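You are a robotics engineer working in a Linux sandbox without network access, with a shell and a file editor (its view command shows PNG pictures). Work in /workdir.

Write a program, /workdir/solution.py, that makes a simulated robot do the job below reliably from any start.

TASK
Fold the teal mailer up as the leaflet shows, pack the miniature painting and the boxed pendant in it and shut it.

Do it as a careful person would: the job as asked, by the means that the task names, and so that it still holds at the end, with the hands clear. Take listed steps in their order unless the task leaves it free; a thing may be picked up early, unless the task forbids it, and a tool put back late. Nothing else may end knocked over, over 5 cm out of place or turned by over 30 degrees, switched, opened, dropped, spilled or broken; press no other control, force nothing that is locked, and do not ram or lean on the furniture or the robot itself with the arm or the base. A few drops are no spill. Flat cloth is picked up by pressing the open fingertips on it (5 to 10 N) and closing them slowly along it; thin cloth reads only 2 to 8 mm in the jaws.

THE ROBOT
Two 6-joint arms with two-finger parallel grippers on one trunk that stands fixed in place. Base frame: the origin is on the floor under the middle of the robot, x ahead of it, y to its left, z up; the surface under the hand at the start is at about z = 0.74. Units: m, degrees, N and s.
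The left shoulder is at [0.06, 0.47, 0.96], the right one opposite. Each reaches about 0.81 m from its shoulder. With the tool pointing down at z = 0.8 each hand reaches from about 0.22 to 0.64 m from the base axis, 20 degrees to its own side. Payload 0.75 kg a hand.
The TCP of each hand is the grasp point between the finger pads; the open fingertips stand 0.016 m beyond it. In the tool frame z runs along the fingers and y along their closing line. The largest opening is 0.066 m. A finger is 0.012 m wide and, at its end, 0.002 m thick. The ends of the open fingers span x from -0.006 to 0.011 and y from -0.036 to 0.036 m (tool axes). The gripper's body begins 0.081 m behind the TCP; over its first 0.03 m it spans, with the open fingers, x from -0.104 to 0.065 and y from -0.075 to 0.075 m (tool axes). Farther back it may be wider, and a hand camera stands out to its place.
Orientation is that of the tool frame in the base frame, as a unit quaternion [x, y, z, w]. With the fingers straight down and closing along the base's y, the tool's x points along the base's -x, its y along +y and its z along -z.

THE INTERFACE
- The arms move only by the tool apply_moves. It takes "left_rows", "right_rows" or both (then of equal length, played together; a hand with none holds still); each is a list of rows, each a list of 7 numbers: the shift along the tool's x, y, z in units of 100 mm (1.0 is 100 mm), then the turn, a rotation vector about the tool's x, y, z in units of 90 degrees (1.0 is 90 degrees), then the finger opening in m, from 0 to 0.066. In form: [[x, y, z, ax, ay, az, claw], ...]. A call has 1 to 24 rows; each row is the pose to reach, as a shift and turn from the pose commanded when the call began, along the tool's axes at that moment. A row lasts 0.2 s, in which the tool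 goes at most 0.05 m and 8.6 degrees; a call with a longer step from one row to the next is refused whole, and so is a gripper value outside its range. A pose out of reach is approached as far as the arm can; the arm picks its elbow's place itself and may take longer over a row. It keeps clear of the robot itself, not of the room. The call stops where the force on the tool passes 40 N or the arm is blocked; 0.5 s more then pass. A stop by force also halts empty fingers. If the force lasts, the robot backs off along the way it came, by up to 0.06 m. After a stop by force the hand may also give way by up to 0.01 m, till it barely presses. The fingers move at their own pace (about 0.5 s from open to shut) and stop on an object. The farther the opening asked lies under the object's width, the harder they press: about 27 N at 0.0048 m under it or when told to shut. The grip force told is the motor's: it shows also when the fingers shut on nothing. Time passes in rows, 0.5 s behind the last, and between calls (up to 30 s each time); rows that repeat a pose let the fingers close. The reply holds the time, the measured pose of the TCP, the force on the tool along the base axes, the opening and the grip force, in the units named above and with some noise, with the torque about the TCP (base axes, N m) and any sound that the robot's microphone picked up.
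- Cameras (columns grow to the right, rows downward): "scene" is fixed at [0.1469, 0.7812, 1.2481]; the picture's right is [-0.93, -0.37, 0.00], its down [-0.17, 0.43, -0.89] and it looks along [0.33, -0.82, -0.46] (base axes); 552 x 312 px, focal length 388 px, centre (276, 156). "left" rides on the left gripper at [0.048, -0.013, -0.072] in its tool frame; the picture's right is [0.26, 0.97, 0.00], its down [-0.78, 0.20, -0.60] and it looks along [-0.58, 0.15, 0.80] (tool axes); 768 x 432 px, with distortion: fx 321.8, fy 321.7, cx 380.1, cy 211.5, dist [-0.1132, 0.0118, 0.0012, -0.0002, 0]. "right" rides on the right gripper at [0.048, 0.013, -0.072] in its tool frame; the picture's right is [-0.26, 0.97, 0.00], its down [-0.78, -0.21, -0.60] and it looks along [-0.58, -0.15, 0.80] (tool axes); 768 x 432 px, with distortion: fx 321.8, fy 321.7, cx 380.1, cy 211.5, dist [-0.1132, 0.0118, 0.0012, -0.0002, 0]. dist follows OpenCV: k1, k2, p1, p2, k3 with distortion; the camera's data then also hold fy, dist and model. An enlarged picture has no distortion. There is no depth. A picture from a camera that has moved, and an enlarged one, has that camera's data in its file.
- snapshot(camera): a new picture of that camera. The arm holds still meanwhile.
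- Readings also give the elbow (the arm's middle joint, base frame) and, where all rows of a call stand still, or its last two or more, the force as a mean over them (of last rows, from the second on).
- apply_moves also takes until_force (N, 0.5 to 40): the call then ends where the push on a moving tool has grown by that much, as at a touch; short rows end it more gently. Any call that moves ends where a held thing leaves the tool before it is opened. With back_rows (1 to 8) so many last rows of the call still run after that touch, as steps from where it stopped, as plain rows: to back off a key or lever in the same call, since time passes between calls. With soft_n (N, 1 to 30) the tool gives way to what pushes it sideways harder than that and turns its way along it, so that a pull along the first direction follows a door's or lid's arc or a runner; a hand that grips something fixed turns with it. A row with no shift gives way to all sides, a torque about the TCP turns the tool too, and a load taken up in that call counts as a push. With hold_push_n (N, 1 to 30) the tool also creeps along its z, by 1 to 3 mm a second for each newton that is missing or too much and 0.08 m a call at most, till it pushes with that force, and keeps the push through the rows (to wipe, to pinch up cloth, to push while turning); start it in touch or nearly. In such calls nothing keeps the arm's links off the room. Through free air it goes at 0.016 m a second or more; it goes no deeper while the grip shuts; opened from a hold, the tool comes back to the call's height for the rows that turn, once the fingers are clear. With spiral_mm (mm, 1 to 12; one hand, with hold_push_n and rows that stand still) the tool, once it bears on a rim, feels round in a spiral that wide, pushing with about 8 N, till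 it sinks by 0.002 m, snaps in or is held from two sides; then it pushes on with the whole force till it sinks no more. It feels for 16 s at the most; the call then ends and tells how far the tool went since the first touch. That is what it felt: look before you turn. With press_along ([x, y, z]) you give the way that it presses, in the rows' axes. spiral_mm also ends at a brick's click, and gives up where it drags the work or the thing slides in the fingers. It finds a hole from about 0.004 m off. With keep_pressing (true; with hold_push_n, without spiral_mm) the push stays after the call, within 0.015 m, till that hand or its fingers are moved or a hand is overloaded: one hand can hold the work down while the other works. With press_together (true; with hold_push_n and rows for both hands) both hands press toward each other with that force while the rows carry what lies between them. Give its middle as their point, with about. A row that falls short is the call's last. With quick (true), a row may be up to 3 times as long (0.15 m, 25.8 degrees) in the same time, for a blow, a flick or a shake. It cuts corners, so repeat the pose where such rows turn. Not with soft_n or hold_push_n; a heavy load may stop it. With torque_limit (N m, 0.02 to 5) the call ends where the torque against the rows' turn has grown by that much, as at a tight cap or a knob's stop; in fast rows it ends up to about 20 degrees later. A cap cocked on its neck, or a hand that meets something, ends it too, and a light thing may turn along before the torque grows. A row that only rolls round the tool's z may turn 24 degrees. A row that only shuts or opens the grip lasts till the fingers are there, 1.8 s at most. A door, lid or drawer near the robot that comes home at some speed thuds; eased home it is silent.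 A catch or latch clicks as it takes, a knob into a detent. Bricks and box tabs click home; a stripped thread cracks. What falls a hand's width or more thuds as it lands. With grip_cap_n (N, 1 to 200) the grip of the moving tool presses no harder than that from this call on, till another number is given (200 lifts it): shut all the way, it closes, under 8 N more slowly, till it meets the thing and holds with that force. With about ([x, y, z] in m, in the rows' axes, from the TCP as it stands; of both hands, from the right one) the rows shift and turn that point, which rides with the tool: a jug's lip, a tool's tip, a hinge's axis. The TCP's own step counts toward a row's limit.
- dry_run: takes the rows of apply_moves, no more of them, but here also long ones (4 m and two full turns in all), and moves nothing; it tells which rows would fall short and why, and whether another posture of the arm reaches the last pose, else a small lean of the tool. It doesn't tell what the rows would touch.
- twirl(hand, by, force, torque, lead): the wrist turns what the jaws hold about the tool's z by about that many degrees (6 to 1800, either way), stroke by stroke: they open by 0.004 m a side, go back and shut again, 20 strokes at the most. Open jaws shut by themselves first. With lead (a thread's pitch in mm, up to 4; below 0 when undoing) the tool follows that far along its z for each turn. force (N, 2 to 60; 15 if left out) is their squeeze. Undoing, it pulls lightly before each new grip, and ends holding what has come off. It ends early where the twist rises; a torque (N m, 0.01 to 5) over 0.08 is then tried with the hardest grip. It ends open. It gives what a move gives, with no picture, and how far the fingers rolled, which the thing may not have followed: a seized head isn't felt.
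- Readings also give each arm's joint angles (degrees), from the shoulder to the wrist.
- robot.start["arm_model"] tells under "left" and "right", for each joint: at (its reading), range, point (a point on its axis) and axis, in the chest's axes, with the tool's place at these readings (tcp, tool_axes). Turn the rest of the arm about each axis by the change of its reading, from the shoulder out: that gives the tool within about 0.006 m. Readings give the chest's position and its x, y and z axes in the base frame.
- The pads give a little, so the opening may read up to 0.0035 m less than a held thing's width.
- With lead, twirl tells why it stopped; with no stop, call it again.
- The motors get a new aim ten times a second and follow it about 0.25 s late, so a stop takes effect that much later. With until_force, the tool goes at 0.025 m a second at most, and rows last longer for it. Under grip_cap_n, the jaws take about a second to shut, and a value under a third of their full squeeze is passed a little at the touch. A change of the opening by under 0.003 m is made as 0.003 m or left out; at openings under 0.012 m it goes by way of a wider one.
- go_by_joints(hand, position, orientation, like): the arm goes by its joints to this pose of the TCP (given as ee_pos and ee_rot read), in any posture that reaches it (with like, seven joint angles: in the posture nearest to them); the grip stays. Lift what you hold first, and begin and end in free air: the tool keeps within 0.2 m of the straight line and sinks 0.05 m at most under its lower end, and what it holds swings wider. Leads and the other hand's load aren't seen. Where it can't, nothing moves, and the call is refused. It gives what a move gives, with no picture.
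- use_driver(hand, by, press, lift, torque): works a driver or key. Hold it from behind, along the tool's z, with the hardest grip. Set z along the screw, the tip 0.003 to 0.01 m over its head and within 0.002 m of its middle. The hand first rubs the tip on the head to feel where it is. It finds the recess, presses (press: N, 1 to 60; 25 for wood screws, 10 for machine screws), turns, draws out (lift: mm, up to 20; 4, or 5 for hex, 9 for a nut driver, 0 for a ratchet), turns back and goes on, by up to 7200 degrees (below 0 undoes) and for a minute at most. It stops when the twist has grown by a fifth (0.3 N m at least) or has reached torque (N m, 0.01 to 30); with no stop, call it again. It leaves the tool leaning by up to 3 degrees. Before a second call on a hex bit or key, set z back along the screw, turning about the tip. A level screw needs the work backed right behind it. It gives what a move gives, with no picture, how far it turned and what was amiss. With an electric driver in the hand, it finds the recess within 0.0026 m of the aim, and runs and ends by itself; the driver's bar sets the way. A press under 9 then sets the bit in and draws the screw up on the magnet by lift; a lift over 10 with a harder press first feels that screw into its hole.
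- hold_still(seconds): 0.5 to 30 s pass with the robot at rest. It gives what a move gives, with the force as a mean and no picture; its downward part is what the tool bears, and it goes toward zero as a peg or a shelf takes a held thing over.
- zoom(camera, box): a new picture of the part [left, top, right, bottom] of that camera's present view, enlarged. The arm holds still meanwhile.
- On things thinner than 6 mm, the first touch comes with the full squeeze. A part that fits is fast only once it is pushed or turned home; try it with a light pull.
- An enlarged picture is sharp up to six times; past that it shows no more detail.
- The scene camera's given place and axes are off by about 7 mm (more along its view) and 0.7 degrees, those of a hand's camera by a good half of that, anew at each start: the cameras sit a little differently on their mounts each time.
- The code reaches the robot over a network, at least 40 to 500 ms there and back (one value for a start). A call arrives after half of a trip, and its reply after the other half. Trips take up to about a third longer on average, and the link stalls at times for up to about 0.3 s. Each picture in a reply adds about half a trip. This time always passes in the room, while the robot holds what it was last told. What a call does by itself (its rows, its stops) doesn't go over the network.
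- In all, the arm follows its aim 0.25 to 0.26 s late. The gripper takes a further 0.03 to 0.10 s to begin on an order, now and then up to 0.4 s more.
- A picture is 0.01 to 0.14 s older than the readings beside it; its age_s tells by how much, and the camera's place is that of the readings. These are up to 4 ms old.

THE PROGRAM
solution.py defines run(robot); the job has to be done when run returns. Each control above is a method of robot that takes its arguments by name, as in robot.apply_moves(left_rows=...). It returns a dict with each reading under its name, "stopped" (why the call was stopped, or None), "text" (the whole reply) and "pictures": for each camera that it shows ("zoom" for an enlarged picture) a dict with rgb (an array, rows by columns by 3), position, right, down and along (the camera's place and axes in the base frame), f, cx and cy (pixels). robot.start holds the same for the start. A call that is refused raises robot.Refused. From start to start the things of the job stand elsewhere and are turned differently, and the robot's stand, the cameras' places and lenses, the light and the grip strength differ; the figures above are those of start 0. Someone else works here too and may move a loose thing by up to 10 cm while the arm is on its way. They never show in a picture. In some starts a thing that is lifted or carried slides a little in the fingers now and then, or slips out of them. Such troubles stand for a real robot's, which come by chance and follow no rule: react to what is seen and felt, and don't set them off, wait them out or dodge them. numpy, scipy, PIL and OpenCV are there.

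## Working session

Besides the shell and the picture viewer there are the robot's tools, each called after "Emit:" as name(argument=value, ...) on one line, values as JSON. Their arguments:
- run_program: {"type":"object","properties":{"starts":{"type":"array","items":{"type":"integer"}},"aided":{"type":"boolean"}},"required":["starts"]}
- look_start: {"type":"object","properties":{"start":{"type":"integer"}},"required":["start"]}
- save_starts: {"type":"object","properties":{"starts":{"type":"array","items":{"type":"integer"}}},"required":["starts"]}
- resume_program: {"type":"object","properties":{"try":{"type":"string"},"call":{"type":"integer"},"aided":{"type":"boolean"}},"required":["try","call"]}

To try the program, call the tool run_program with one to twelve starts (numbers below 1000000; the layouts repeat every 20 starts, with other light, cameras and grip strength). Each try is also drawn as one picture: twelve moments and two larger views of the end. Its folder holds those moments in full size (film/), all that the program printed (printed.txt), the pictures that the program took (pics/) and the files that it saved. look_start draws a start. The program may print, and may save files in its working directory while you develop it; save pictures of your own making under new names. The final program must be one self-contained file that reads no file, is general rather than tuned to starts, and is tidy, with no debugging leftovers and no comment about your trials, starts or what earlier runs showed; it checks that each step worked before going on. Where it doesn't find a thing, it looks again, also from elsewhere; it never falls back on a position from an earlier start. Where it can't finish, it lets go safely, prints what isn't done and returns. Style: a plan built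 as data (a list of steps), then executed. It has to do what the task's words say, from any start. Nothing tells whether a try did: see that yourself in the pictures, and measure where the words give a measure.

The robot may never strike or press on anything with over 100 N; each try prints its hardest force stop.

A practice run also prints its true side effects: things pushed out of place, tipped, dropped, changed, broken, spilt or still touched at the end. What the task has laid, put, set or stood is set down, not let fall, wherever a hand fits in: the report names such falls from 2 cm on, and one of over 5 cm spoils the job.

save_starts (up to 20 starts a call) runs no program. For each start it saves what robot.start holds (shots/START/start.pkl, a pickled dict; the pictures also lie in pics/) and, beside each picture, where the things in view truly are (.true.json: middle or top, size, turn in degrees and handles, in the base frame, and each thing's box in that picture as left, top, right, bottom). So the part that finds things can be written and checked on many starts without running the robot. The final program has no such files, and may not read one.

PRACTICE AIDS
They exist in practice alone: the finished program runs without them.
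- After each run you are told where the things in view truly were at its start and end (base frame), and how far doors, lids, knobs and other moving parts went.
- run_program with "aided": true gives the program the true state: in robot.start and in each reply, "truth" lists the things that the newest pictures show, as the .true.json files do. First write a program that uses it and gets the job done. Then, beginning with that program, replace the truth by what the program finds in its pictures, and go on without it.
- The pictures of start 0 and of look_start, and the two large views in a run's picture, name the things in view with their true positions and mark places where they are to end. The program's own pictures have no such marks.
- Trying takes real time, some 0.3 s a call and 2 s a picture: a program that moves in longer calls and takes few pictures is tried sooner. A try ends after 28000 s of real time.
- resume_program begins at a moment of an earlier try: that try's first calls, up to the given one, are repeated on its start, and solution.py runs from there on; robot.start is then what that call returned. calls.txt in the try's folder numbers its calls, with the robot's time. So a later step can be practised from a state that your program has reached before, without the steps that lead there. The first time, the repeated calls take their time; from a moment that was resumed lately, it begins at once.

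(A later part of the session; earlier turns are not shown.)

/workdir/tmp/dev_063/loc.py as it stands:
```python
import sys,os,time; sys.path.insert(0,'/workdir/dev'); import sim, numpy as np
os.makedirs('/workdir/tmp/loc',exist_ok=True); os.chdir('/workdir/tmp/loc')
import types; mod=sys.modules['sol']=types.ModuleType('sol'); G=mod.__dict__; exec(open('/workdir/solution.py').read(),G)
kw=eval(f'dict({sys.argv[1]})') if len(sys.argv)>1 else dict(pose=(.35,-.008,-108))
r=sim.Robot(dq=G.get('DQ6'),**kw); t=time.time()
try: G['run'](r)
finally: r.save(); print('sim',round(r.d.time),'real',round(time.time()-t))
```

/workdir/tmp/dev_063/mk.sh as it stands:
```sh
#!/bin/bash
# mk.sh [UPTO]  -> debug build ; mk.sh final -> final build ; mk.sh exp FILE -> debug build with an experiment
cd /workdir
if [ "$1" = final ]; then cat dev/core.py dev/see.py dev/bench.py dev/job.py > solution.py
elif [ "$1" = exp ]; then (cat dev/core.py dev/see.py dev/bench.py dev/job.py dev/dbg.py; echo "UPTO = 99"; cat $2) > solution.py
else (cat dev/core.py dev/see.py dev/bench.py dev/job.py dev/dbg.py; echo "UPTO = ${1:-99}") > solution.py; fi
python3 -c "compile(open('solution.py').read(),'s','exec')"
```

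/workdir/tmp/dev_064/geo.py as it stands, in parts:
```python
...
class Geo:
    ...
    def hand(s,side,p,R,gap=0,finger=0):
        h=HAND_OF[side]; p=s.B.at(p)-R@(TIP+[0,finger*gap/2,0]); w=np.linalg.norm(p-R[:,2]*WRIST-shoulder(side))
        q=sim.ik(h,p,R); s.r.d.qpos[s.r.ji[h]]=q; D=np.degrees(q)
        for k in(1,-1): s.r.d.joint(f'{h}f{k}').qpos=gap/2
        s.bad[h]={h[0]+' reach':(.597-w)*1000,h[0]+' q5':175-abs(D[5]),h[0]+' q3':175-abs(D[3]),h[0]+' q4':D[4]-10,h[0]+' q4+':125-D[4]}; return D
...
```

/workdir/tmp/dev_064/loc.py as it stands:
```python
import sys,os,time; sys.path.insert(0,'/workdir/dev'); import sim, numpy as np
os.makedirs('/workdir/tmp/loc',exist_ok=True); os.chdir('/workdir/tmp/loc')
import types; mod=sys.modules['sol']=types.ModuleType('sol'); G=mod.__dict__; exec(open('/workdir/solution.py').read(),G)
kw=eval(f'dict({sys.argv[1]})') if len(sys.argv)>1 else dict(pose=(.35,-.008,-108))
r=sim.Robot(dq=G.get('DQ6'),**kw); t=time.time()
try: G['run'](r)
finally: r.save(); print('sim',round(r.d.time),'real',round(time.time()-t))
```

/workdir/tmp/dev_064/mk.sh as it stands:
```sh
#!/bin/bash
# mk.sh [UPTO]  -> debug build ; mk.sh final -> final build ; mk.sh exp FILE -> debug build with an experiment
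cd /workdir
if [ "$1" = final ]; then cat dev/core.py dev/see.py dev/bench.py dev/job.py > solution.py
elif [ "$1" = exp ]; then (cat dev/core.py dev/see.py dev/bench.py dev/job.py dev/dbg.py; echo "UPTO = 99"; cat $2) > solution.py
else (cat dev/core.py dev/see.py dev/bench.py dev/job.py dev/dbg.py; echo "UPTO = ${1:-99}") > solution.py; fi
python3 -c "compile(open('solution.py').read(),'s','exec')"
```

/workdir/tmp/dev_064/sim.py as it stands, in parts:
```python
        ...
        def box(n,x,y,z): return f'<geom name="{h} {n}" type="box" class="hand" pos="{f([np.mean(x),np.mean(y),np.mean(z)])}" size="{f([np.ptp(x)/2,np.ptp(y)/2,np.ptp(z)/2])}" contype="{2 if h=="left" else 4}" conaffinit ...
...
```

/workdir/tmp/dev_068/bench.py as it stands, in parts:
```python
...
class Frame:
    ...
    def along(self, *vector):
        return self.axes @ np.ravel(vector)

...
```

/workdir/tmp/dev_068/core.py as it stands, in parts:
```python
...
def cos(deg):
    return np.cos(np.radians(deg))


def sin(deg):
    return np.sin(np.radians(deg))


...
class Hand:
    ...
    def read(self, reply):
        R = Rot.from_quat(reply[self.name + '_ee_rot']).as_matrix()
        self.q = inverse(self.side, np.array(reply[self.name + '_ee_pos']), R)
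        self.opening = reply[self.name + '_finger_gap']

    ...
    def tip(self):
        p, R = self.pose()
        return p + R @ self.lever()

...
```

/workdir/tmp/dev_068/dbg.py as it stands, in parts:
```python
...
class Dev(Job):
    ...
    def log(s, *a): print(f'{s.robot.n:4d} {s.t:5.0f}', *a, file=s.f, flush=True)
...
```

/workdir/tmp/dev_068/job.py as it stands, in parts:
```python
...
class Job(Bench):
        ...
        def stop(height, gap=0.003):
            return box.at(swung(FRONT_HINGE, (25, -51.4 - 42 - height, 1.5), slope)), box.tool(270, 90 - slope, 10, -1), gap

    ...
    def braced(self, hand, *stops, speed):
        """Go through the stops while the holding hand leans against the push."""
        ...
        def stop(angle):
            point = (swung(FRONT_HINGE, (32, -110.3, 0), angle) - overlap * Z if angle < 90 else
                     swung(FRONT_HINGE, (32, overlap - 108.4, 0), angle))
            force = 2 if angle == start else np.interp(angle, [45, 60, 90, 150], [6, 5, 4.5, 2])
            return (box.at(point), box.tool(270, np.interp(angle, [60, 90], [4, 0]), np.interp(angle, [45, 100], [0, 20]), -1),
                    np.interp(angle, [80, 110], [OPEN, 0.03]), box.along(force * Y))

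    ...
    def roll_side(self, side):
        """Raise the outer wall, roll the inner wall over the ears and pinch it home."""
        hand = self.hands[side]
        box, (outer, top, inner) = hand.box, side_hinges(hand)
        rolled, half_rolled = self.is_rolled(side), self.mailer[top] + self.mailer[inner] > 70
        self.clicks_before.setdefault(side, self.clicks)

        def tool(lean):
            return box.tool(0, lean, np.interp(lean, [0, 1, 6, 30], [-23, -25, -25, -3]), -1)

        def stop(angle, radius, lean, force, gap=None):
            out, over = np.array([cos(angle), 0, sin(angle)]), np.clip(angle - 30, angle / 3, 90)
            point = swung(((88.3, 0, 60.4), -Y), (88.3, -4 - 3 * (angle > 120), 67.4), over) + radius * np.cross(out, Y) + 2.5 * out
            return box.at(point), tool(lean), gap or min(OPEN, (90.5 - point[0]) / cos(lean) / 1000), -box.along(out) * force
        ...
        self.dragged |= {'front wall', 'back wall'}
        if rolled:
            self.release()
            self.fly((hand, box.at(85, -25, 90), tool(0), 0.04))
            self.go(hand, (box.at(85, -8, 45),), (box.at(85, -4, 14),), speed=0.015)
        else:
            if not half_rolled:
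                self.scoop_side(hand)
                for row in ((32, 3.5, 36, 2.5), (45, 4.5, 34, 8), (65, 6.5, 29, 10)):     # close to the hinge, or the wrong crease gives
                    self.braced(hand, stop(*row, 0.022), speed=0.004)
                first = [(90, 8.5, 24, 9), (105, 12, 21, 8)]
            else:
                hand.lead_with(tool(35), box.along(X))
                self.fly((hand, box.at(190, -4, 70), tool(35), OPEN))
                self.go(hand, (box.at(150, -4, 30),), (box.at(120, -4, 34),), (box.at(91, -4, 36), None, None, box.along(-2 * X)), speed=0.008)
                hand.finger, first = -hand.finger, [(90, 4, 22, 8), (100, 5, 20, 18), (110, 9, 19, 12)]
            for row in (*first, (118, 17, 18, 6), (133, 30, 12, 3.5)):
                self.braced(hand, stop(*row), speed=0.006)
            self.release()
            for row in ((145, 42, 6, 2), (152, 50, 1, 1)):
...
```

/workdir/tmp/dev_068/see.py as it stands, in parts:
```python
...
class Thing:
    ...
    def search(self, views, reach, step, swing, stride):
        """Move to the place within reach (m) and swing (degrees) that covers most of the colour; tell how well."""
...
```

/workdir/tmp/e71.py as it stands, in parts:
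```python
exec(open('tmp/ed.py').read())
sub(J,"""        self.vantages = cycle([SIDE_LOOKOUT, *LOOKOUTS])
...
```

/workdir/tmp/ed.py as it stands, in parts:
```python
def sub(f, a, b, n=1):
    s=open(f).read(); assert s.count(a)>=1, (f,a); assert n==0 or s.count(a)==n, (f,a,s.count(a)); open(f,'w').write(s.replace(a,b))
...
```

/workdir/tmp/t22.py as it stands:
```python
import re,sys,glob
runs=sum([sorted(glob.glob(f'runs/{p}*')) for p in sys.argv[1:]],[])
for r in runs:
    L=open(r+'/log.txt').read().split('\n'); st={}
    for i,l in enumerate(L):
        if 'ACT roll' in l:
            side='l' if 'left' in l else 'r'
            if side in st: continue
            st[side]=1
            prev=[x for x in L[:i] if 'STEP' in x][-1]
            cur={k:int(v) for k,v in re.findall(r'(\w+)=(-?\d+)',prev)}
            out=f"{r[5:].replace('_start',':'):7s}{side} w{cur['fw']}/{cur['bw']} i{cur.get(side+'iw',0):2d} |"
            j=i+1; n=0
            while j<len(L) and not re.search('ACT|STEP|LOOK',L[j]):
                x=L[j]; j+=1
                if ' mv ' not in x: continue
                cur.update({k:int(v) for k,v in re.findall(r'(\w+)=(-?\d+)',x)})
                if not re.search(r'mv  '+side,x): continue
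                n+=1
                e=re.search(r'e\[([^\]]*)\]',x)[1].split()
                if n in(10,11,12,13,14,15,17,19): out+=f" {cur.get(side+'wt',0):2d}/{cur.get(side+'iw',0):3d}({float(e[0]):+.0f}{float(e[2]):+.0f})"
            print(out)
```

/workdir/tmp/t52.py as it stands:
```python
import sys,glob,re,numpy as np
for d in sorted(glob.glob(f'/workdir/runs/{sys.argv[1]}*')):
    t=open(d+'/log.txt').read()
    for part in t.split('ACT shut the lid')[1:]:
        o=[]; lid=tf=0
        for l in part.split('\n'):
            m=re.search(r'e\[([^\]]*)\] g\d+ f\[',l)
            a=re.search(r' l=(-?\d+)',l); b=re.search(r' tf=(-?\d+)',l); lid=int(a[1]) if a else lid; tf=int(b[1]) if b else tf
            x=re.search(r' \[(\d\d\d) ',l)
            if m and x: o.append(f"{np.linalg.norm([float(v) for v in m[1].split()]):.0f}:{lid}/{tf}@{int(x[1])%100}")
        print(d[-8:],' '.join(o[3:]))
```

```bash
cd /workdir && cat > tmp/t53.py <<'E'
import sys,glob,re
for d in sorted(glob.glob(f'/workdir/runs/{sys.argv[1]}*')):
    L=open(d+'/log.txt').read().split('\n'); st={}; on=0; o=[]
    for l in L:
        if ' mv ' in l:
            for k,v in re.findall(r' [lr](ow|wt|iw)=(-?\d+)',l): st[k]=v
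        m=re.search(r'mv +([lr]) \[([^\]]*)\] e\[([^\]]*)\] g(\d+)( f\[[^\]]*\])?',l)
        if m:
            a=[float(v) for v in m[2].split()]; e=[float(v) for v in m[3].split()]
            if a[:2]==[90,-4] and a[2]<12 and not on: on=1; o=[d[-3:],m[1],prev]
            if on:
                o.append(f"x{a[0]+e[0]:.0f} z{a[2]+e[2]:.0f} g{m[4]} {st.get('ow')}/{st.get('wt')}/{st.get('iw')}{'T' if 'TILT' in l else ''} |")
                if a[2]>100: on=0; print(*o)
            prev=f"(x{a[0]+e[0]:.0f} z{a[2]+e[2]:.0f} {st.get('wt')}/{st.get('iw')})"
        if on and 'click' in l: o.append('CLICK')
        if on and 'TROUBLE' in l: on=0; print(*o,'TROUBLE')
E
python3 tmp/t53.py 068 | sed 's/| x[0-9]* z1[01][0-9] g6./=>/; s/ g6[0-9]//g'
```

```text
116 l (x59 z16 88/63) x89 z15 g8 88/70/110 | CLICK x88 z12 g8 88/82/98 | x88 z12 g8 88/82/98 | x92 z8 88/82/98 => 88/82/98 |
116 r (x60 z18 98/53) x91 z18 g8 88/70/110 | x91 z18 g8 88/70/110 | CLICK x91 z14 g9 88/81/99 | x92 z14 g9 88/81/99 | x92 z15 88/81/99 => 88/81/99 |
t24 l (x60 z15 87/64) x90 z15 g8 88/70/110 | CLICK x90 z7 g9 88/82/98 | x90 z7 g9 88/82/98 | x92 z6 88/82/98 => 88/82/98 |
t24 r (x61 z17 98/54) x89 z16 g9 88/71/109 | CLICK x89 z9 g9 88/84/97 | x89 z9 g9 88/84/97 | x90 z9 88/84/97 => 88/84/97 |
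t43 l (x61 z17 91/55) x88 z17 g8 91/70/110 | CLICK x88 z13 g9 91/83/97 | x88 z13 g9 91/83/97 | x88 z13 91/83/97 => 91/83/97 |
t43 r (x60 z16 98/55) x88 z16 g8 88/69/111 | CLICK x88 z10 g9 88/81/100 | x88 z10 g9 88/81/100 | x90 z8 88/81/100 => 88/81/100 |
t46 l (x60 z16 88/62) x92 z11 g8 91/70/110 | x92 z10 g9 91/74/106 | CLICK x93 z9 g9 91/80/100 | x93 z10 g9 91/80/100 | x96 z10 91/80/100 => 91/80/100 |
t46 r (x59 z17 99/54) x91 z17 g8 90/71/109 | CLICK x91 z16 g9 90/80/100 | x90 z17 g9 90/80/100 | x90 z19 90/80/100 => 90/80/100 |
t48 l (x61 z17 87/66) x92 z16 g8 87/70/110 | x92 z16 g9 87/70/110 | x93 z15 g9 87/74/106 | x94 z16 g9 87/74/106 | x98 z16 87/74/106 => 87/74/106 |
t48 r (x61 z17 98/54) x90 z17 g8 88/70/110 | x90 z16 g8 88/78/102 | CLICK x88 z13 g8 88/81/99 | x88 z13 g8 88/81/99 | x90 z11 88/81/99 => 88/81/99 |
t49 l (x59 z17 89/59) x86 z18 g8 91/68/112T | CLICK x87 z12 g9 91/83/97 | x87 z12 g9 91/83/97 | x89 z11 91/83/97 => 91/83/97 |
t49 r (x59 z16 98/54) x87 z16 g8 88/68/112T | CLICK x87 z11 g9 88/80/100 | x87 z11 g9 88/80/100 | x87 z11 88/80/100 => 88/80/100 |
t51 l (x59 z17 93/59) x89 z16 g8 91/71/109 | CLICK x88 z9 g9 91/85/96 | x89 z9 g9 91/85/96 | x89 z10 91/85/96 => 91/85/96 |
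t51 r (x60 z18 98/53) x93 z17 g8 87/71/109 | x94 z17 g8 87/71/109T | x94 z17 g8 87/71/109T | x94 z17 g8 87/71/109T | x98 z17 87/68/77 => 51/57/61 |
t51 r (x58 z17 73/81) x87 z16 g8 90/69/111 | x87 z14 g9 90/77/104 | x86 z14 g9 90/78/102 | x84 z14 g9 90/78/102 | x82 z14 90/78/102 => 90/78/102 |
t52 l (x60 z16 88/63) x90 z14 g8 89/71/109 | CLICK x90 z10 g8 89/83/98 | x89 z10 g8 89/83/98 | x90 z8 89/83/98 => 89/83/98 |
t52 r (x60 z18 99/54) x89 z18 g8 90/70/110 | x90 z18 g8 90/70/110 | x90 z18 g8 90/70/110 | x90 z18 g8 90/70/110 | x94 z19 90/70/110 => 90/70/110 |
t52 r (x60 z17 72/82) x88 z17 g8 90/69/111T | CLICK x89 z12 g9 90/81/99 | x89 z12 g9 90/81/99 | x88 z12 90/81/99 => 90/81/99 |
t54 l (x58 z18 88/60) x88 z17 g8 88/70/110 | x88 z17 g8 88/70/110 | x88 z17 g8 88/72/108 | x87 z16 g8 88/72/108 | x88 z14 88/72/108 => 88/72/108 |
t54 r (x62 z19 98/51) x95 z18 g8 87/71/109 | x96 z18 g9 87/71/109T | x97 z17 g9 87/79/101T | x100 z17 g9 87/79/101 | x105 z19 87/79/101 => 87/79/101 |
t55 l (x59 z17 92/58) x87 z17 g8 91/68/112T | CLICK x87 z12 g9 91/82/99 | x87 z12 g9 91/82/99 | x87 z12 91/82/99 => 91/82/99 |
t55 r (x60 z16 98/54) x88 z17 g8 88/70/110T | CLICK x88 z12 g9 88/82/99 | x88 z12 g9 88/82/99 | x90 z12 88/82/99 => 88/82/99 |
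t58 l (x59 z17 87/61) x90 z16 g8 91/71/109 | CLICK x90 z10 g9 91/84/96 | x89 z10 g9 91/84/96 | x89 z10 91/84/96 => 91/84/96 |
t58 r (x58 z17 98/53) x90 z17 g8 88/71/109 | x90 z17 g9 88/71/109 | CLICK x90 z13 g9 88/82/99 | x90 z13 g9 88/82/99 | x92 z14 88/82/99 => 88/82/99 |
t59 l (x57 z18 92/57) x84 z18 g8 88/68/112T | CLICK x85 z12 g9 88/84/97 | x85 z12 g9 88/84/97 | x84 z12 88/84/97 => 88/84/97 |
t59 r (x58 z17 98/54) x90 z17 g9 90/71/109 | CLICK x90 z14 g9 90/81/100 | x89 z14 g9 90/81/100 | x90 z11 90/81/100 => 90/81/100 |
```

```bash
cd /workdir && grep -h -B1 'STEP [23] .* x[1-9]' runs/06[348]_*/log.txt | grep ITEM | sed 's/.*(array(//' | cut -c1-22 | tr -d '\n '; echo; sed -n '/ACT roll the left/,/STEP 20/p' runs/068_start59/log.txt | cut -c1-150 | sed 's/^ *//; s/  */ /g' | grep -B7 -A2 TROUBLE | grep -v NOTE; grep -B3 'ACT roll the left' runs/068_start59/log.txt | cut -c1-170 | head -8; python3 tmp/t52.py 068
```

```text
[430.,289.,748.]),-[457.,255.,748.]),-[442.,-306.,749.])[449.,259.,748.]),-[408.,-299.,749.])[467.,329.,748.]),-[444.,-261.,749.])[438.,-259.,749.])[426.,276.,748.]),-[448.,264.,748.]),-[461.,-256.,749.])[455.,382.,748.]),-[436.,-257.,749.])[442.,-259.,749.])[443.,-257.,749.])[443.,271.,748.]),-[458.,255.,748.]),-[441.,-307.,749.])[435.,-260.,749.])[430.,284.,748.]),-[443.,-258.,749.])[434.,318.,748.]),-[442.,-262.,749.])[443.,271.,748.]),-[420.,301.,748.]),-[440.,-259.,749.])[460.,262.,748.]),-[453.,-296.,749.])[368.,381.,748.]),-[437.,-259.,749.])[453.,271.,748.]),-[459.,257.,748.]),-[463.,-401.,749.])[454.,260.,748.]),-[458.,-370.,749.])
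353 767 mv l [87. -4. 72.] e[ 1.6 -0.5 -1.8] g22 f[-2. 0. -1.] r1.6 n2.5 [367 6 -89] liw=19 low=91 lwt=4
354 768 mv l [85. -4. 72.] e[ 1.9 -0.4 -2.9] g22 f[-6. -0. -6.] r0.9 n2.4 [367 6 -89] lbe=103 lfe=111 lwt=9
355 770 mv l [79. -4. 71.] e[ 4.3 -0.3 -2.3] g22 f[-4. -0. -9.] r0.6 n2.5 [367 6 -89] lbe=112 lfe=130 lwt=24
356 771 mv l [74. -4. 66.] e[ 5.1 -0.2 -3.4] g19 f[-0. -0. -9.] r-0.4 n1.9 [367 6 -89] lfe=127 liw=15 lwt=82
357 772 mv l [69. -4. 62.] e[7.9 0.5 1.9] g21 f[ 2. 0. -8.] r0.9 n2.8 [368 5 -89] lfe=135 liw=9 lwt=84
358 774 mv l [74. 0. 65.] e[0. 0. 0.] g27 r5.7 n3.8 [370 3 -91] lbe=102 lfe=110 liw=18 lwt=78
358 774 TROUBLE roll the left side in: stopped in row 2 (left hand): the force on the tool passed its limit at 40 N (the readings are from after th
359 775 mv l [86. 0. 61.] e[ 0.1 -0. 0.1] g27 [370 3 -91] lbe=100 lfe=105
360 777 mv l [86. 0. 61.] e[ 0.8 -0.3 -0.1] g57 [370 3 -91] lbe=96 lfe=96 liw=20 lwt=64
--
409 881 mv l [87. -4. 72.] e[-1.8 -2. 2.8] g22 f[-2. 0. -1.] [370 2 -91] liw=24 low=58 lwt=85
410 882 mv l [85. -4. 72.] e[-2.4 -2.2 1.4] g22 f[-6. 0. -6.] r30.8 n12.6 [370 2 -91] low=61 lwt=87
411 883 mv l [79. -4. 71.] e[-1.9 -1.7 1.1] g22 f[-4. 0. -9.] r31.2 n11.4 [370 2 -91] lbe=107 lfe=97 liw=16 low=64 lwt=93
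412 885 mv l [74. -4. 66.] e[ 0.1 -1.5 3.4] g19 f[-0. 0. -9.] r28.5 n9.6 [370 2 -91] lbe=127 lfe=126 liw=7 low=70 lwt=99
413 886 mv l [69. -4. 62.] e[-0.3 -1.2 8.7] g23 f[ 2. -0. -8.] r33.1 n9.6 [371 2 -91] lbe=129 lfe=129 liw=2 lwt=102
414 888 mv l [64. -5. 72.] e[0. 0. 0.] g26 r36.3 n11.8 [371 2 -91] lbe=127 lfe=123 liw=12 lwt=94
414 888 TROUBLE roll the left side in: stopped in row 2 (left hand): the force on the tool passed its limit at 40 N (the readings are from after th
415 889 mv l [77. -6. 68.] e[ 0.1 -0. 0.2] g26 [371 2 -91] lbe=123 lfe=115
416 890 mv l [77. -6. 68.] e[-5.3 0.1 4.3] g56 [371 2 -91] lbe=101 lfe=85 low=63
 338   738   mv  l [157.  91. 156.] e[ 2.7 -0.   1.8] g66 [367 6 -89] bw=83
 340   747   mv  l [195. -46. 170.] e[ 0.5  1.7 -0.1] g66 [367 6 -89] 
 342   747 LOOK True ['206/214', '207/228'] [367.3   5.1 -89.6] bw=83 off [ 0.3 -0.9 -0.6] rfe 98/95 rbe 97/93
 342   747 ACT roll the left side in
--
 394   852   mv  l [157.  91. 156.] e[ 4.3  2.  -2.4] g66 [371 2 -91] bw=83
 396   861   mv  l [196. -56. 170.] e[ 1.   2.8 -1.6] g66 [371 2 -91] 
 398   861 LOOK True ['237/247', '211/247'] [370.6   2.1 -91.6] bw=83 off [-0.4  0.1 -0.6] lfe 96/92 lbe 103/96 liw 30/16 rfe 98/95 rbe 97/93
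start116 2:10/108@71 1:14/112@71 5:19/115@71 5:29/118@71 4:40/120@71 4:45/120@71 7:61/117@72 3:61/117@71 2:61/117@71 7:61/121@71 3:76/101@62 3:86/93@62 1:92/88@63 1:92/88@63
_start24 4:11/107@61 3:11/112@61 5:20/114@61 5:29/118@61 6:38/124@60 6:43/124@60 6:59/124@59 3:61/124@59 3:61/128@57 8:65/132@56 3:76/101@52 1:85/94@51 1:91/88@51 2:91/88@51
_start43 2:10/109@69 1:14/112@69 5:20/114@69 5:30/116@69 3:40/118@67 4:44/121@66 7:47/128@64 6:53/128@64 5:60/128@64 10:60/128@63 3:75/101@58 3:85/95@58 3:91/88@58 3:91/88@58
_start46 2:14/109@70 2:17/109@70 6:21/117@70 6:30/117@70 5:40/117@70 3:46/121@68 3:56/119@68 3:62/119@67 1:65/124@65 6:66/126@65 4:74/102@58 3:87/93@58 2:92/88@58 2:92/88@58
_start48 2:11/110@69 3:11/114@69 5:19/116@68 4:30/118@68 4:38/118@68 4:45/122@68 2:54/124@67 3:57/124@67 2:66/122@67 5:66/122@67 4:76/101@60 3:86/93@60 3:91/88@60 3:91/88@60
_start49 2:10/110@60 2:14/114@60 5:20/114@60 5:30/116@60 3:41/116@60 4:46/124@58 8:61/124@59 6:63/120@59 4:63/123@59 7:66/123@59 4:77/100@54 4:85/94@53 3:91/88@52 3:91/88@52
_start51 2:9/109@69 2:13/112@68 5:20/114@68 6:29/114@68 3:41/118@67 4:45/120@67 5:50/124@66 4:57/126@65 4:62/126@64 7:64/130@61 4:75/102@57 3:85/94@56 3:91/88@56 2:91/88@56
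_start52 2:11/107@71 2:16/107@71 3:24/110@71 2:35/110@71 3:43/113@72 2:50/113@72 8:64/110@72 4:64/110@72 3:64/112@72 6:68/112@71 2:78/100@61 2:86/93@61 1:91/88@61 1:91/88@61
_start54 4:14/107@58 2:16/109@58 4:20/116@58 6:28/118@57 6:38/122@57 7:43/125@57 4:53/125@57 2:58/122@57 3:64/124@56 7:66/126@56 3:76/101@50 4:87/93@49 2:91/88@50 2:91/88@50
_start55 2:10/109@59 2:15/111@59 5:21/113@59 4:31/113@59 6:34/124@53 15:24/124@46
_start55 5:30/115@39 7:37/118@39 3:47/118@39 2:57/118@38 3:57/118@38 1:66/118@38 5:66/121@37 3:77/100@32 3:86/93@31 3:91/88@31 3:91/88@31
_start58 1:9/110@72 3:13/114@72 7:17/118@72 8:26/118@71 6:36/121@71 7:42/126@71 4:52/126@71 3:58/124@71 2:64/124@69 7:64/128@68 3:76/101@64 3:86/93@62 3:91/88@62 2:91/88@62
```

```bash
cd /workdir && sed -n '/ACT roll the left/,/STEP 20/p' runs/068_start59/log.txt | cut -c1-150 | sed 's/^ *//; s/  */ /g' | awk '$1>=347 && $1<=353 || $1>=360 && $1<=372 || $1>=403 && $1<=408 || $1>=417 && $1<=425' | grep -v NOTE; python3 tmp/t22.py 068 2>/dev/null | cut -c1-210 | head -30
```

```text
347 757 mv l [203. -4. 19.] e[1.8 0.8 1.4] g0 f[-2. -0. 1.] [367 6 -89] liw=22 low=2 lwt=4
348 759 mv l [195. -4. 38.] e[-0. 0.2 0.7] g0 f[-2. -0. 1.] [367 6 -89] liw=27 low=7 lwt=8
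349 761 mv l [174. -4. 70.] e[-0.6 -0.9 0.4] g0 f[-2. -0. 1.] [367 6 -89] liw=32 low=21 lwt=11
350 762 mv l [142. -4. 90.] e[ 1.8 -0.9 -0.1] g0 f[-2. -0. 1.] [367 6 -89] liw=39 low=35 lwt=14
351 764 mv l [115. -4. 90.] e[ 0.9 -1.1 -0.1] g22 f[-2. -0. 1.] [367 6 -89] liw=28 low=63 lwt=8
352 765 mv l [94. -4. 81.] e[ 0.2 -0.7 1.4] g22 f[-2. -0. 1.] r15.9 n3.1 [367 6 -89] liw=23 low=82 lwt=6
353 767 mv l [87. -4. 72.] e[ 1.6 -0.5 -1.8] g22 f[-2. 0. -1.] r1.6 n2.5 [367 6 -89] liw=19 low=91 lwt=4
360 777 mv l [86. 0. 61.] e[ 0.8 -0.3 -0.1] g57 [370 3 -91] lbe=96 lfe=96 liw=20 lwt=64
361 779 mv l [108. -16. 125.] e[ 0.9 -2.7 -0.5] g57 [370 3 -90] lfe=92 liw=18 low=52 lwt=44
363 786 mv l [195. -46. 170.] e[ 1.5 -0.2 -0.2] g66 [370 3 -90] 
364 788 mv [370 3 -90] 
365 790 mv [370 3 -90] 
367 798 mv [370 3 -90] 
370 798 LOOK True ['254/272', '248/283', '229/262'] [369.4 3.3 -90.9] low=38 lwt=44 liw=44 off [-0.6 0.3 -0.9] lfe 96/92 lbe 102/96 low 38/52!! 
370 798 SUB front
372 810 mv r [190. -22. 130.] e[-0.4 -1.4 0.3] g0 [370 3 -90] 
403 872 mv l [203. -4. 19.] e[-3.8 -2.2 -0.1] g0 f[-2. 0. 1.] [371 2 -91] 
404 873 mv l [195. -4. 38.] e[-3.2 -3.2 1.1] g0 f[-2. 0. 1.] [371 2 -91] 
405 875 mv l [174. -4. 70.] e[-4.2 -3.3 1.4] g0 f[-2. 0. 1.] [370 2 -91] 
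406 876 mv l [142. -4. 90.] e[-2.8 -4.5 -0.9] g0 f[-2. 0. 1.] [370 2 -91] 
407 878 mv l [115. -4. 90.] e[-2.6 -3.2 0.5] g22 f[-2. 0. 1.] [370 2 -91] 
408 879 mv l [94. -4. 81.] e[-4.1 -2.4 1.6] g23 f[-2. 0. 1.] r34.2 n2.2 [370 2 -91] liw=21 low=60 lwt=58
417 893 mv l [ 99. -22. 132.] e[ 2.4 -1.9 -1.6] g56 [371 2 -91] low=52 lwt=57
419 900 mv l [196. -56. 170.] e[ 0. 1.4 -0. ] g66 [371 2 -91] lbe=96
420 901 mv [371 2 -91] 
421 904 mv [371 2 -91] 
423 911 mv [371 2 -91] 
068:116l w77/71 i 3 | 30/  9(-1+1) 26/  7(-2-1) 33/  7(-2-2) 55/  7(-0-4) 85/ 12(+4-4) 85/ 16(+4-0) 86/ 56(+4-2) 88/ 63(+3-1)
068:116r w88/88 i17 |  5/ 23(-1+0)  9/ 25(-0+2) 14/ 31(+0+0) 42/ 31(+0-3) 83/ 29(+4-6) 98/ 32(+6-8) 98/ 42(+7-2) 98/ 53(+4+1)
068:24 l w76/70 i16 |  5/ 23(+0-2)  8/ 23(-0+1) 11/ 24(+0-0) 42/ 30(-0-3) 78/ 27(+0-4) 78/ 31(+1-0) 87/ 57(+5-4) 87/ 64(+4-2)
068:24 r w88/88 i16 |  8/ 22(+0+2) 10/ 22(+0+1) 19/ 27(-0-0) 46/ 27(+0-3) 86/ 26(+4-6) 93/ 31(+5-6) 98/ 40(+5-2) 98/ 54(+5-0)
068:43 l w76/71 i17 |  5/ 24(-1+0) 10/ 26(-1+2) 13/ 30(-1+1) 39/ 33(-0-2) 86/ 29(+4-6) 89/ 35(+4-5) 91/ 50(+7-2) 91/ 55(+5-0)
068:43 r w89/88 i16 |  5/ 23(-1-1) 10/ 25(-1+1) 15/ 31(-1-0) 42/ 31(+0-3) 94/ 28(+3-7) 98/ 32(+4-8) 98/ 43(+6-3) 98/ 55(+4-2)
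068:46 l w77/71 i13 |  7/ 30(-2+1)  7/ 27(-1+2) 12/ 32(-1+0) 36/ 36(-0-2) 82/ 34(+3-5) 88/ 43(+3-6) 88/ 54(+6-3) 88/ 62(+4-1)
068:46 r w89/88 i18 |  6/ 26(-3+3) 10/ 28(-1+3) 14/ 34(-1+1) 41/ 36(-0-2) 79/ 32(+4-6) 99/ 30(+6-7) 99/ 41(+5-2) 99/ 54(+3+0)
068:48 l w77/71 i13 |  9/ 18(-0-0)  7/ 15(+2-1)  9/ 15(+3-3) 19/ 15(+5-2) 83/ 15(+5-4) 83/ 12(+8+1) 72/ 35(-1+17) 87/ 66(+5+0)
068:48 r w88/88 i18 |  6/ 27(-2+1) 12/ 32(-1+2) 20/ 36(-2+0) 48/ 36(-0-4) 85/ 33(+4-7) 96/ 36(+6-9) 98/ 41(+6-4) 98/ 54(+5+0)
068:49 l w76/70 i16 |  6/ 23(-2+2)  6/ 23(-1+2) 12/ 28(-1+0) 32/ 32(-0-2) 78/ 29(+2-6) 87/ 32(+4-5) 89/ 49(+5-2) 89/ 59(+3+0)
068:49 r w88/88 i17 |  6/ 24(-2+1) 10/ 28(-3+2) 16/ 33(-3+0) 44/ 33(-2-3) 88/ 30(+2-7) 98/ 34(+4-8) 98/ 42(+4-2) 98/ 54(+3-1)
068:51 l w76/71 i14 | 10/ 20(-2+1) 11/ 20(-2+2) 15/ 22(-2+1) 37/ 27(-1-1) 84/ 25(+2-5) 89/ 34(+2-4) 93/ 48(+5-2) 93/ 59(+3+0)
068:51 r w89/88 i18 |  6/ 26(-1+1)  9/ 26(-0+2) 12/ 30(+0+1) 38/ 34(+1-2) 81/ 31(+4-6) 91/ 33(+6-6) 98/ 40(+6-1) 98/ 53(+4+1)
068:52 l w76/72 i15 |  5/ 23(-2+0)  8/ 22(+0+0) 11/ 25(+0-0) 41/ 29(+1-3) 79/ 27(+3-4) 79/ 32(+2-1) 88/ 53(+5-3) 88/ 63(+4-1)
068:52 r w88/88 i12 |  9/ 21(-2+2)  9/ 19(-2+2) 16/ 25(-1+1) 36/ 29(+0-1) 77/ 26(+3-4) 99/ 26(+6-4) 99/ 40(+5-0) 99/ 54(+4+1)
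068:54 l w75/72 i15 |  5/ 24(-2+1)  5/ 22(+0+1) 10/ 24(+0-0) 33/ 31(+0-2) 77/ 28(+2-4) 77/ 31(+1-1) 88/ 54(+5-1) 88/ 60(+2+1)
068:54 r w88/88 i19 |  6/ 28(+2+3)  4/ 23(+3+1)  6/ 23(+4+0) 24/ 34(+5-1) 76/ 30(+6-4) 90/ 34(+8-4) 98/ 43(+8-1) 98/ 51(+6+2)
068:55 l w78/72 i16 |  6/ 25(-2+2) 10/ 28(-1+2) 15/ 32(-1+1) 45/ 34(-1-3) 84/ 31(+3-6) 88/ 37(+4-5) 92/ 50(+6-3) 92/ 58(+3+0)
068:55 r w89/88 i16 |  5/ 23(-0-0)  8/ 23(-0+1) 13/ 27(+0+0) 44/ 30(+1-3) 95/ 27(+4-7) 98/ 30(+6-6) 98/ 44(+6-3) 98/ 54(+4-1)
068:58 l w76/71 i15 |  6/ 24(-1+1)  6/ 22(+1+1) 11/ 27(-0-0) 36/ 33(+0-4) 78/ 30(+4-6) 87/ 37(+4-6) 87/ 49(+5-2) 87/ 61(+3-0)
068:58 r w89/89 i17 |  6/ 25(-1+0)  6/ 23(-1+1) 11/ 27(+0+0) 40/ 33(-1-3) 82/ 30(+3-6) 98/ 32(+6-7) 98/ 40(+5-2) 98/ 53(+2-0)
068:59 l w78/70 i16 |  6/ 23(+0+1)  4/ 19(+2-2)  9/ 19(+2-3) 24/ 19(+4-2) 82/ 15(+5-3) 84/  9(+8+2) 78/ 18(+0+0) 44/ 18(+1-0)
068:59 r w89/88 i15 | 10/ 22(-4+1) 14/ 24(-2+2) 19/ 29(-2+1) 46/ 29(-1-3) 85/ 27(+3-6) 98/ 28(+4-8) 98/ 40(+5-3) 98/ 54(+2-0)
```

```bash
cd /workdir && cat > tmp/t54.py <<'E'
import sys,glob,re
for d in sorted(glob.glob(f'/workdir/runs/{sys.argv[1]}*')):
    L=open(d+'/log.txt').read().split('\n')
    for i,l in enumerate(L):
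        if re.search(r'mv +[lr] \[ *94\. +-4\. +81\.',l):
            o=[]
            for k in L[i:i+5]:
                m=re.search(r'e\[([^\]]*)\]',k); r=re.search(r' r(-?[\d.]+) n(-?[\d.]+)',k)
                if m: e=[float(v) for v in m[1].split()]; o.append(f"({e[0]:+.1f} {e[2]:+.1f}) r{r[1] if r else '?'}")
            print(d[-3:],l.split()[3],*o)
E
python3 tmp/t54.py 068
```

```text
116 l (-1.1 +1.0) r16.9 (-1.9 -1.0) r2.8 (-1.8 -2.4) r2.6 (-0.1 -4.4) r2.1 (+4.1 -4.4) r1.4
116 r (-0.6 +0.1) r13.7 (-0.3 +1.9) r5.0 (+0.0 +0.2) r4.2 (+0.2 -2.9) r4.0 (+4.0 -6.3) r3.3
t24 l (+0.3 -1.9) r11.8 (-0.0 +0.7) r3.8 (+0.0 -0.4) r3.4 (-0.3 -3.2) r2.5 (+0.4 -4.0) r4.7
t24 r (+0.2 +1.6) r15.4 (+0.2 +1.3) r4.3 (-0.4 -0.3) r3.9 (+0.4 -3.1) r3.6 (+3.9 -6.4) r3.3
t43 l (-1.2 +0.3) r14.2 (-1.2 +1.8) r4.9 (-1.1 +0.6) r4.7 (-0.2 -2.0) r3.8 (+3.8 -6.1) r2.8
t43 r (-0.8 -0.9) r12.8 (-1.1 +1.2) r4.7 (-0.7 -0.1) r4.5 (+0.0 -3.2) r4.0 (+3.4 -7.4) r4.1
t46 l (-1.5 +0.9) r15.7 (-1.3 +1.5) r4.9 (-1.3 +0.2) r4.7 (-0.4 -1.9) r4.0 (+2.8 -5.2) r3.0
t46 r (-3.1 +2.8) r16.7 (-1.2 +2.8) r5.9 (-0.9 +1.3) r5.6 (-0.4 -2.3) r4.7 (+3.6 -5.7) r3.7
t48 l (-0.2 -0.0) r14.2 (+1.8 -0.9) r2.3 (+3.1 -2.8) r1.1 (+5.3 -2.4) r0.7 (+5.4 -3.9) r-0.2
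t48 r (-2.1 +0.9) r14.0 (-1.4 +2.1) r4.9 (-1.5 +0.3) r4.5 (-0.4 -4.0) r3.7 (+3.9 -7.3) r3.7
t49 l (-2.0 +1.5) r15.7 (-1.0 +2.4) r6.0 (-1.0 +0.5) r4.9 (-0.2 -1.8) r4.5 (+2.4 -5.6) r4.1
t49 r (-1.8 +1.0) r15.5 (-2.9 +1.5) r5.8 (-2.7 +0.2) r6.1 (-1.8 -3.3) r5.6 (+2.3 -7.1) r4.7
t51 l (-2.0 +1.4) r15.8 (-2.0 +2.1) r5.9 (-2.3 +1.3) r6.1 (-1.1 -1.1) r5.2 (+2.4 -4.8) r3.8
t51 r (-0.9 +1.4) r15.1 (-0.3 +1.8) r4.8 (+0.5 +0.6) r4.5 (+0.9 -2.3) r3.8 (+4.2 -6.0) r3.2
t52 l (-1.5 +0.3) r14.0 (+0.4 +0.4) r3.3 (+0.3 -0.4) r3.3 (+0.8 -3.1) r1.8 (+3.0 -4.5) r2.5
t52 r (-1.7 +1.7) r16.0 (-1.5 +2.3) r6.0 (-1.4 +1.3) r6.2 (+0.0 -1.2) r5.4 (+3.0 -4.4) r4.0
t54 l (-1.9 +1.0) r15.5 (+0.2 +0.9) r4.3 (+0.0 -0.3) r3.7 (+0.2 -1.6) r3.5 (+1.7 -4.0) r3.5
t54 r (+1.9 +2.8) r17.2 (+2.9 +1.4) r4.0 (+3.6 +0.3) r3.6 (+5.0 -0.7) r2.3 (+5.6 -3.8) r1.4
t55 l (-1.5 +1.5) r15.1 (-1.3 +2.3) r5.3 (-1.0 +0.8) r4.7 (-0.7 -2.9) r3.7 (+3.4 -5.9) r3.3
t55 r (-0.0 -0.4) r13.5 (-0.2 +0.8) r4.2 (+0.5 +0.1) r4.2 (+0.8 -3.3) r3.2 (+4.1 -7.2) r2.8
t58 l (-0.8 +0.9) r15.0 (+0.6 +1.1) r4.3 (-0.4 -0.4) r3.9 (+0.1 -3.5) r3.1 (+3.9 -6.4) r2.9
t58 r (-0.7 +0.5) r15.0 (-1.2 +1.4) r5.4 (+0.1 +0.1) r4.6 (-0.6 -3.3) r4.9 (+3.2 -6.0) r4.1
t59 l (+0.2 +1.4) r15.9 (+1.6 -1.8) r1.6 (+1.9 -2.9) r0.9 (+4.3 -2.3) r0.6 (+5.1 -3.4) r-0.4
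t59 l (-4.1 +1.6) r34.2 (-1.8 +2.8) r? (-2.4 +1.4) r30.8 (-1.9 +1.1) r31.2 (+0.1 +3.4) r28.5
t59 r (-3.6 +1.2) r14.8 (-1.9 +2.1) r5.5 (-1.5 +0.8) r5.4 (-0.9 -2.9) r4.7 (+3.2 -6.5) r3.9
```

```bash
cd /workdir && sed -n '/ACT shut the lid/,/TROUBLE/p' runs/068_start55/log.txt | cut -c1-150 | sed 's/^ *//; s/  */ /g' | head -18 | tail -14;  sed -n '/ACT shut the lid/,/TROUBLE/p' runs/068_start49/log.txt | cut -c1-150 | sed 's/^ *//; s/  */ /g' | head -17 | tail -10; grep 'CAL' runs/068_start55/log.txt runs/064_start145/log.txt | sed 's/.*\] \[array/ /'; grep -h 'STEP 28' runs/068_*/log.txt | grep -o ' l=[-0-9]*\| tf=[0-9]*' | tr -d '\n'
```

```text
588 1040 mv l [170. 70. 100.] e[ 0.4 -1.5 1.3] g0 [360 0 -90] 
589 1042 mv l [100. 85. 55.] e[-1.1 -1.1 1.7] g0 [360 0 -90] 
591 1042 LOOK True ['281/286', '216/245'] [360.2 -3.3 -90.7] off [ 0.2 -3.3 -0.7] llw 102/94 rlw 102/95
592 1043 mv l [ 8. 70. 45.] e[-1. 0.5 1. ] g0 [360 0 -90] 
593 1045 mv l [ 8. 56. 45.] e[ 2.2 1.9 -1.7] g0 [359 0 -90] 
594 1046 mv l [ 8. 56. 45.] e[ 2.2 2. -1.6] g0 [359 0 -90] 
596 1046 LOOK True ['258/264', '214/242'] [359.7 -3.6 -90.7] off [ 0.7 -3.6 -0.7] llw 105/94!! rlw 103/95
597 1049 mv r [132. 15. 241.] e[ 0.3 -1.3 -1. ] g64 [359 0 -90] 
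598 1050 mv r [ 12. 15. 241.] e[-0.2 -1. 0. ] g64 [359 0 -90] 
599 1052 mv r [ 2. 15. 199.] e[1.2 0.7 1. ] g64 [359 0 -90] 
600 1053 mv r [ 2. 5. 181.] e[ 0.1 -0.7 1.4] g64 f[ 0. -1. -1.] [359 0 -90] l=4 tf=61
601 1054 mv r [ 2. -2. 165.] e[ 0. -0.8 -1.3] g61 f[-1. 0. -4.] [359 0 -90] l=6 tf=82
602 1056 mv r [ 2. -5. 149.] e[-0.3 -3.3 -1. ] g51 f[-1. -1. -5.] [359 0 -90] l=10 tf=98
603 1057 mv r [ 2. -6. 138.] e[-0.7 0.7 1.2] g45 f[-2. 1. -5.] [359 0 -90] tf=109
650 1186 mv r [ 2. -6. 138.] e[-0.8 -0.6 1.3] g45 f[-1. 0. -5.] [360 7 -90] tf=110
651 1187 mv r [ 2. -15. 131.] e[-0.4 2. 0.1] g45 f[-1. 1. -6.] [360 7 -90] l=14 tf=114
652 1189 mv r [ 2. -25. 120.] e[-0.3 3.7 3.3] g45 f[ 1. 1. -5.] [360 7 -90] l=20
653 1190 mv r [ 2. -33. 106.] e[-0.3 3.8 3. ] g45 f[ 1. 1. -6.] [360 7 -90] l=30 tf=116
654 1191 mv r [ 2. -37. 94.] e[0.1 2.3 1. ] g45 f[ 2. 1. -6.] [360 7 -90] l=41
655 1193 mv r [ 2. -38. 86.] e[ 2. 3.7 -0.4] g43 f[ 2. 0. -6.] [358 6 -90] l=46 tf=124
656 1194 NOTE ['stopped in row 1 (right hand): the held thing left the tool; the commanded pose is now the measured one']
657 1195 mv r [ 2. -39. 80.] e[ 4.3 -0.5 -7.2] g40 f[ 3. -0. -5.] m[-36. 5. 10.] [359 3 -90] l=61
658 1196 mv r [ 2. -41. 74.] e[ 4.8 0.5 -3.5] g41 f[ 3. -0. -2.] [359 3 -90] l=63 tf=120
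659 1198 mv r [ 2. -41. 70.] e[2.8 2.3 0.4] g39 f[-0. 1. -1.] [359 5 -90] tf=123
 ([-0.8,  0.1,  0.1,  2.5, -0.5,  3.6]), array([ 0.8,  0. ,  0.4, -2.8, -1.1,  1.6])]
 ([ 1.1,  0.2, -0.2, -3.1, -1. , -2.5]), array([-0.8, -0.1,  0.2,  3. , -1.2, -0.3])]
 l=2 tf=48 tf=48 l=2 tf=48 l=4 tf=47 l=2 tf=49 tf=48 tf=49 tf=47 l=5 tf=47 tf=47 tf=49
```

```bash
cd /workdir && sed -n '/ACT shut the lid/,/TROUBLE/p' runs/068_start55/log.txt | cut -c1-150 | sed 's/^ *//; s/  */ /g' | awk '$1>=604 && $1<=613'; sed -n '/ACT shut the lid/,/TROUBLE/p' runs/068_start52/log.txt | cut -c1-150 | sed 's/^ *//; s/  */ /g' | grep ' f\[' | sed -n 4,13p
```

```text
604 1058 mv r [ 2. -15. 131.] e[-0.6 1.3 1.6] g45 f[-1. 1. -5.] [359 0 -90] l=15 tf=111
605 1059 mv r [ 2. -25. 120.] e[-0. 3.8 2.7] g45 f[-1. 1. -5.] [359 0 -90] l=21 tf=113
606 1060 mv r [ 2. -33. 106.] e[0. 3.5 2.4] g46 f[ 0. 1. -6.] [359 0 -90] l=31
607 1062 NOTE ['stopped in row 2 (right hand): the held thing left the tool; the commanded pose is now the measured one']
608 1064 mv r [ 2. -37. 94.] e[2.6 4.2 3.9] g45 f[ 1. 1. -6.] [353 -1 -90] l=34 tf=124
609 1065 mv r [ 2. -38. 86.] e[ 2.6 11.8 8.6] g45 f[-2. 3. -7.] [346 -1 -90] l=24
609 1065 TROUBLE shut the lid: the right hand is held up
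710 1572 mv r [ 2. -5. 140.] e[-1.8 -0.1 0.8] g45 f[ 0. -0. -3.] [371 2 -89] tf=107
711 1573 mv r [ 2. -16. 131.] e[-0.5 1.1 1.4] g45 f[ 2. -0. -3.] [371 2 -89] l=16
712 1575 mv r [ 2. -26. 120.] e[-0.6 2.7 1.9] g45 f[ 2. 0. -4.] [371 2 -89] l=24 tf=110
713 1576 mv r [ 2. -34. 106.] e[0.2 2.1 1. ] g45 f[ 3. -0. -4.] [371 2 -89] l=35
714 1578 mv r [ 2. -38. 94.] e[0.5 2.8 0.9] g45 f[ 4. 0. -3.] [372 2 -89] l=43 tf=113
715 1580 mv r [ 2. -39. 86.] e[ 0.9 1.4 -0.1] g44 f[ 4. -0. -3.] b[35. 2. 11.] [372 2 -89] l=50
717 1583 mv r [ 2. -40. 80.] e[ 3.7 -2.3 -6.4] g41 f[ 4. -0. -3.] [372 0 -88] l=64 tf=110
718 1584 mv r [ 2. -42. 74.] e[ 3.9 -0.6 -2.1] g41 f[ 3. 1. -0.] m[-36. 0. 10.] [372 0 -88] 
719 1586 mv r [ 2. -43. 70.] e[1.8 1.7 1.9] g39 f[-1. 3. -1.] b[37. 3. 11.] [372 1 -88] tf=112
720 1588 mv r [ 2. -47. 68.] e[2.5 4.7 1.5] g37 f[-0. 3. -2.] [371 1 -88] l=68
```

```bash
cd /workdir && python3 - <<'E'
exec(open('tmp/ed.py').read())
# roll: settle the tip at the right radius before pressing
sub(J,"""                for row in ((32, 3.5, 36, 2.5), (45, 4.5, 34, 8), (65, 6.5, 29, 10)):     # close to the hinge, or the wrong crease gives
                    self.braced(hand, stop(*row, 0.022), speed=0.004)
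                first = [(90, 8.5, 24, 9), (105, 12, 21, 8)]
""","""                radius = 4      # the tip has to press close to the hinge, or the wrong crease gives
                for force in (2.5, 1.5, 1.5):
                    self.braced(hand, stop(32, radius, 36, force, 0.022), speed=0.004)
                    short = 1000 * (stop(32, 5.4, 36, 0)[0] - hand.tip()) @ box.along(-sin(32), 0, cos(32))
                    if abs(short) < 1.4:
                        break
                    radius += np.clip(short, -2, 3)
                for angle, farther, lean, force in ((45, 1, 34, 8), (65, 3, 29, 10)):
                    self.braced(hand, stop(angle, radius + farther, lean, force, 0.022), speed=0.004)
                first = [(90, 8.5, 24, 9), (105, 12, 21, 8)]
""")
sub(J,"self.mailer[top] + self.mailer[inner] > 70\n","self.mailer[top] + self.mailer[inner] > 52\n")
E
grep -n 'relax\|creep\|frictionloss\|friction' dev/sim.py | cut -c1-220; dev/mk.sh; FROM=28 TO=29 timeout 500 python3 dev/loc.py "pose=(.36,0,-90),items=((.44,.26,-90),(.44,-.26,-90)),angles={$(cat tmp/A.txt),'tuck flap':47}" 2>&1 | cut -c1-250 | tail -4;  sed -n '/ACT shut/,$p' tmp/loc/log.txt | grep ' f\[' | cut -c12-120 | head -16
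```

```text
47:            out+=f'<body name="{k}" pos="{f(o-origin)}"><joint name="{k}" axis="{f(ax)}" range="{f(RANGE.get(k.split(" ",1)[-1] if k.startswith(("left","right")) else k,(-30,175)))}" stiffness="{MY*L/YIELD}" damping="
50:    its=''.join(f'<body name="{n}" pos="{p[0]} {p[1]} {0.74+s[2]/2}" euler="0 0 {p[2]}"><freejoint name="{n}"/><geom name="{n}" type="box" size="{f(np.array(s)/2)}" mass="0.04" friction=".5" rgba=".8 .3 .7 1"/></body>
54:        J=lambda i,ax,r:f'<joint name="{h}{i}" axis="{ax}" range="{-r} {r}" armature="{[.1,.4,.3,.05,.05,.02][i]}" damping="{KP[i]*0.08}" frictionloss="{FRIC[i]}"/>'
58:        fin=''.join(f'<body name="{h}f{s}" {B}><inertial pos="0 0 0" mass="0.05" diaginertia="1e-5 1e-5 1e-5"/><joint name="{h}f{s}" type="slide" axis="0 {s} 0" range="0 0.034" damping="150" armature="1"/><geom name="
67:    <default><geom solref="0.005 1" solimp=".97 .995 .001"/><default class="card"><geom solimp=".995 .9995 .0005" density="170" friction=".3" rgba=".2 .6 .6 1"/></default><default class="hand"><geom solimp=".995 .9995
68:    <asset>{''.join(meshes)}</asset><worldbody><geom name="table" type="box" pos="{edge+.4} 0 .72" size=".4 .8 .02" friction=".4" rgba=".8 .7 .5 1"/><geom name="stand" type="box" pos="0.04 0 .63" size=".12 .6 .2" rgba
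29 shut the lid False x5 [343 4 -88] bw=92 fw=89 lbe=90 lfe=90 liw=89 llw=95 low=89 lwt=87 l=51 rbe=90 rfe=90 riw=89 rlw=95 row=90 rwt=87 tf=68
     touch ['r:tuck flap', 'l:back wall', 'r:lid'] near ['left rail|lid 16', 'left rail|tuck flap 17', 'left rail|left lid wing 19'] 
step 29, 263 s, real 22 s; shut the lid x5 False
sim 263 real 22
  mv  r [  2.   8. 182.] e[-0.3 -1.2  5.1] g66 f[ 0. -1. -1.] [360 0 -90] l=3 tf=53
  mv  r [  2.   1. 166.] e[-0.3 -1.5  2.2] g61 f[-1.  1. -6.] [360 0 -90] l=7 tf=72
  mv  r [  2.  -2. 150.] e[-1.8 -5.7  1.3] g51 f[-3.  0. -9.] [361 1 -90] l=12 tf=90
  mv  r [  2.  -4. 139.] e[-2.  -0.6  3.5] g45 f[-4.  3. -8.] [361 2 -90] tf=105
  mv  r [  2. -14. 131.] e[-2.   0.1  3.6] g45 f[-4.  4. -8.] [361 2 -90] l=19
  mv  r [  2. -24. 120.] e[-2.  -0.8  2.8] g46 f[-3.  4. -8.] [361 2 -90] l=28
  mv  r [  2. -32. 106.] e[-2.1 -1.   2.4] g46 f[-3.  5. -8.] [361 2 -90] l=38 tf=109
  mv  r [  2. -36.  94.] e[-2.1 -0.8  2.5] g45 f[-3.  6. -8.] [361 2 -90] l=45 tf=112
  mv  r [  2. -37.  86.] e[-2.1  0.3  4.2] g43 f[-2.  6. -7.] [361 2 -90] l=49 tf=115
  mv  r [  2. -38.  80.] e[-1.9  1.6  2.4] g42 f[-3.  7. -7.] [362 2 -90] lwt=87 l=52 rwt=87 tf=117
  mv  r [  2. -40.  74.] e[-1.8  2.4  4.6] g42 f[-1.  6. -7.] [362 2 -90] l=55
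  mv  r [  2. -40.  70.] e[-1.5  1.6  3.7] g40 f[-1.  6. -6.] [362 2 -90] l=61
  mv  r [  2. -45.  68.] e[-0.8  6.1  4.3] g38 f[-0.  3. -2.] [362 1 -90] l=63
  mv  r [ 2. -8. 74.] e[0.7 5.7 3.4] g66 f[ 0. -1. -4.] [361 0 -89] fw=84 l=73 tf=99
  mv  r [ 2. -9. 67.] e[ 1.6  0.9 -1.8] g66 f[ 0. -2. -6.] [355 -0 -90] l=86 tf=92
  mv  r [  2. -10.  62.] e[ 1.6  1.2 -0.8] g66 f[ 0. -1. -6.] [355 -0 -90] l=91 tf=89
```

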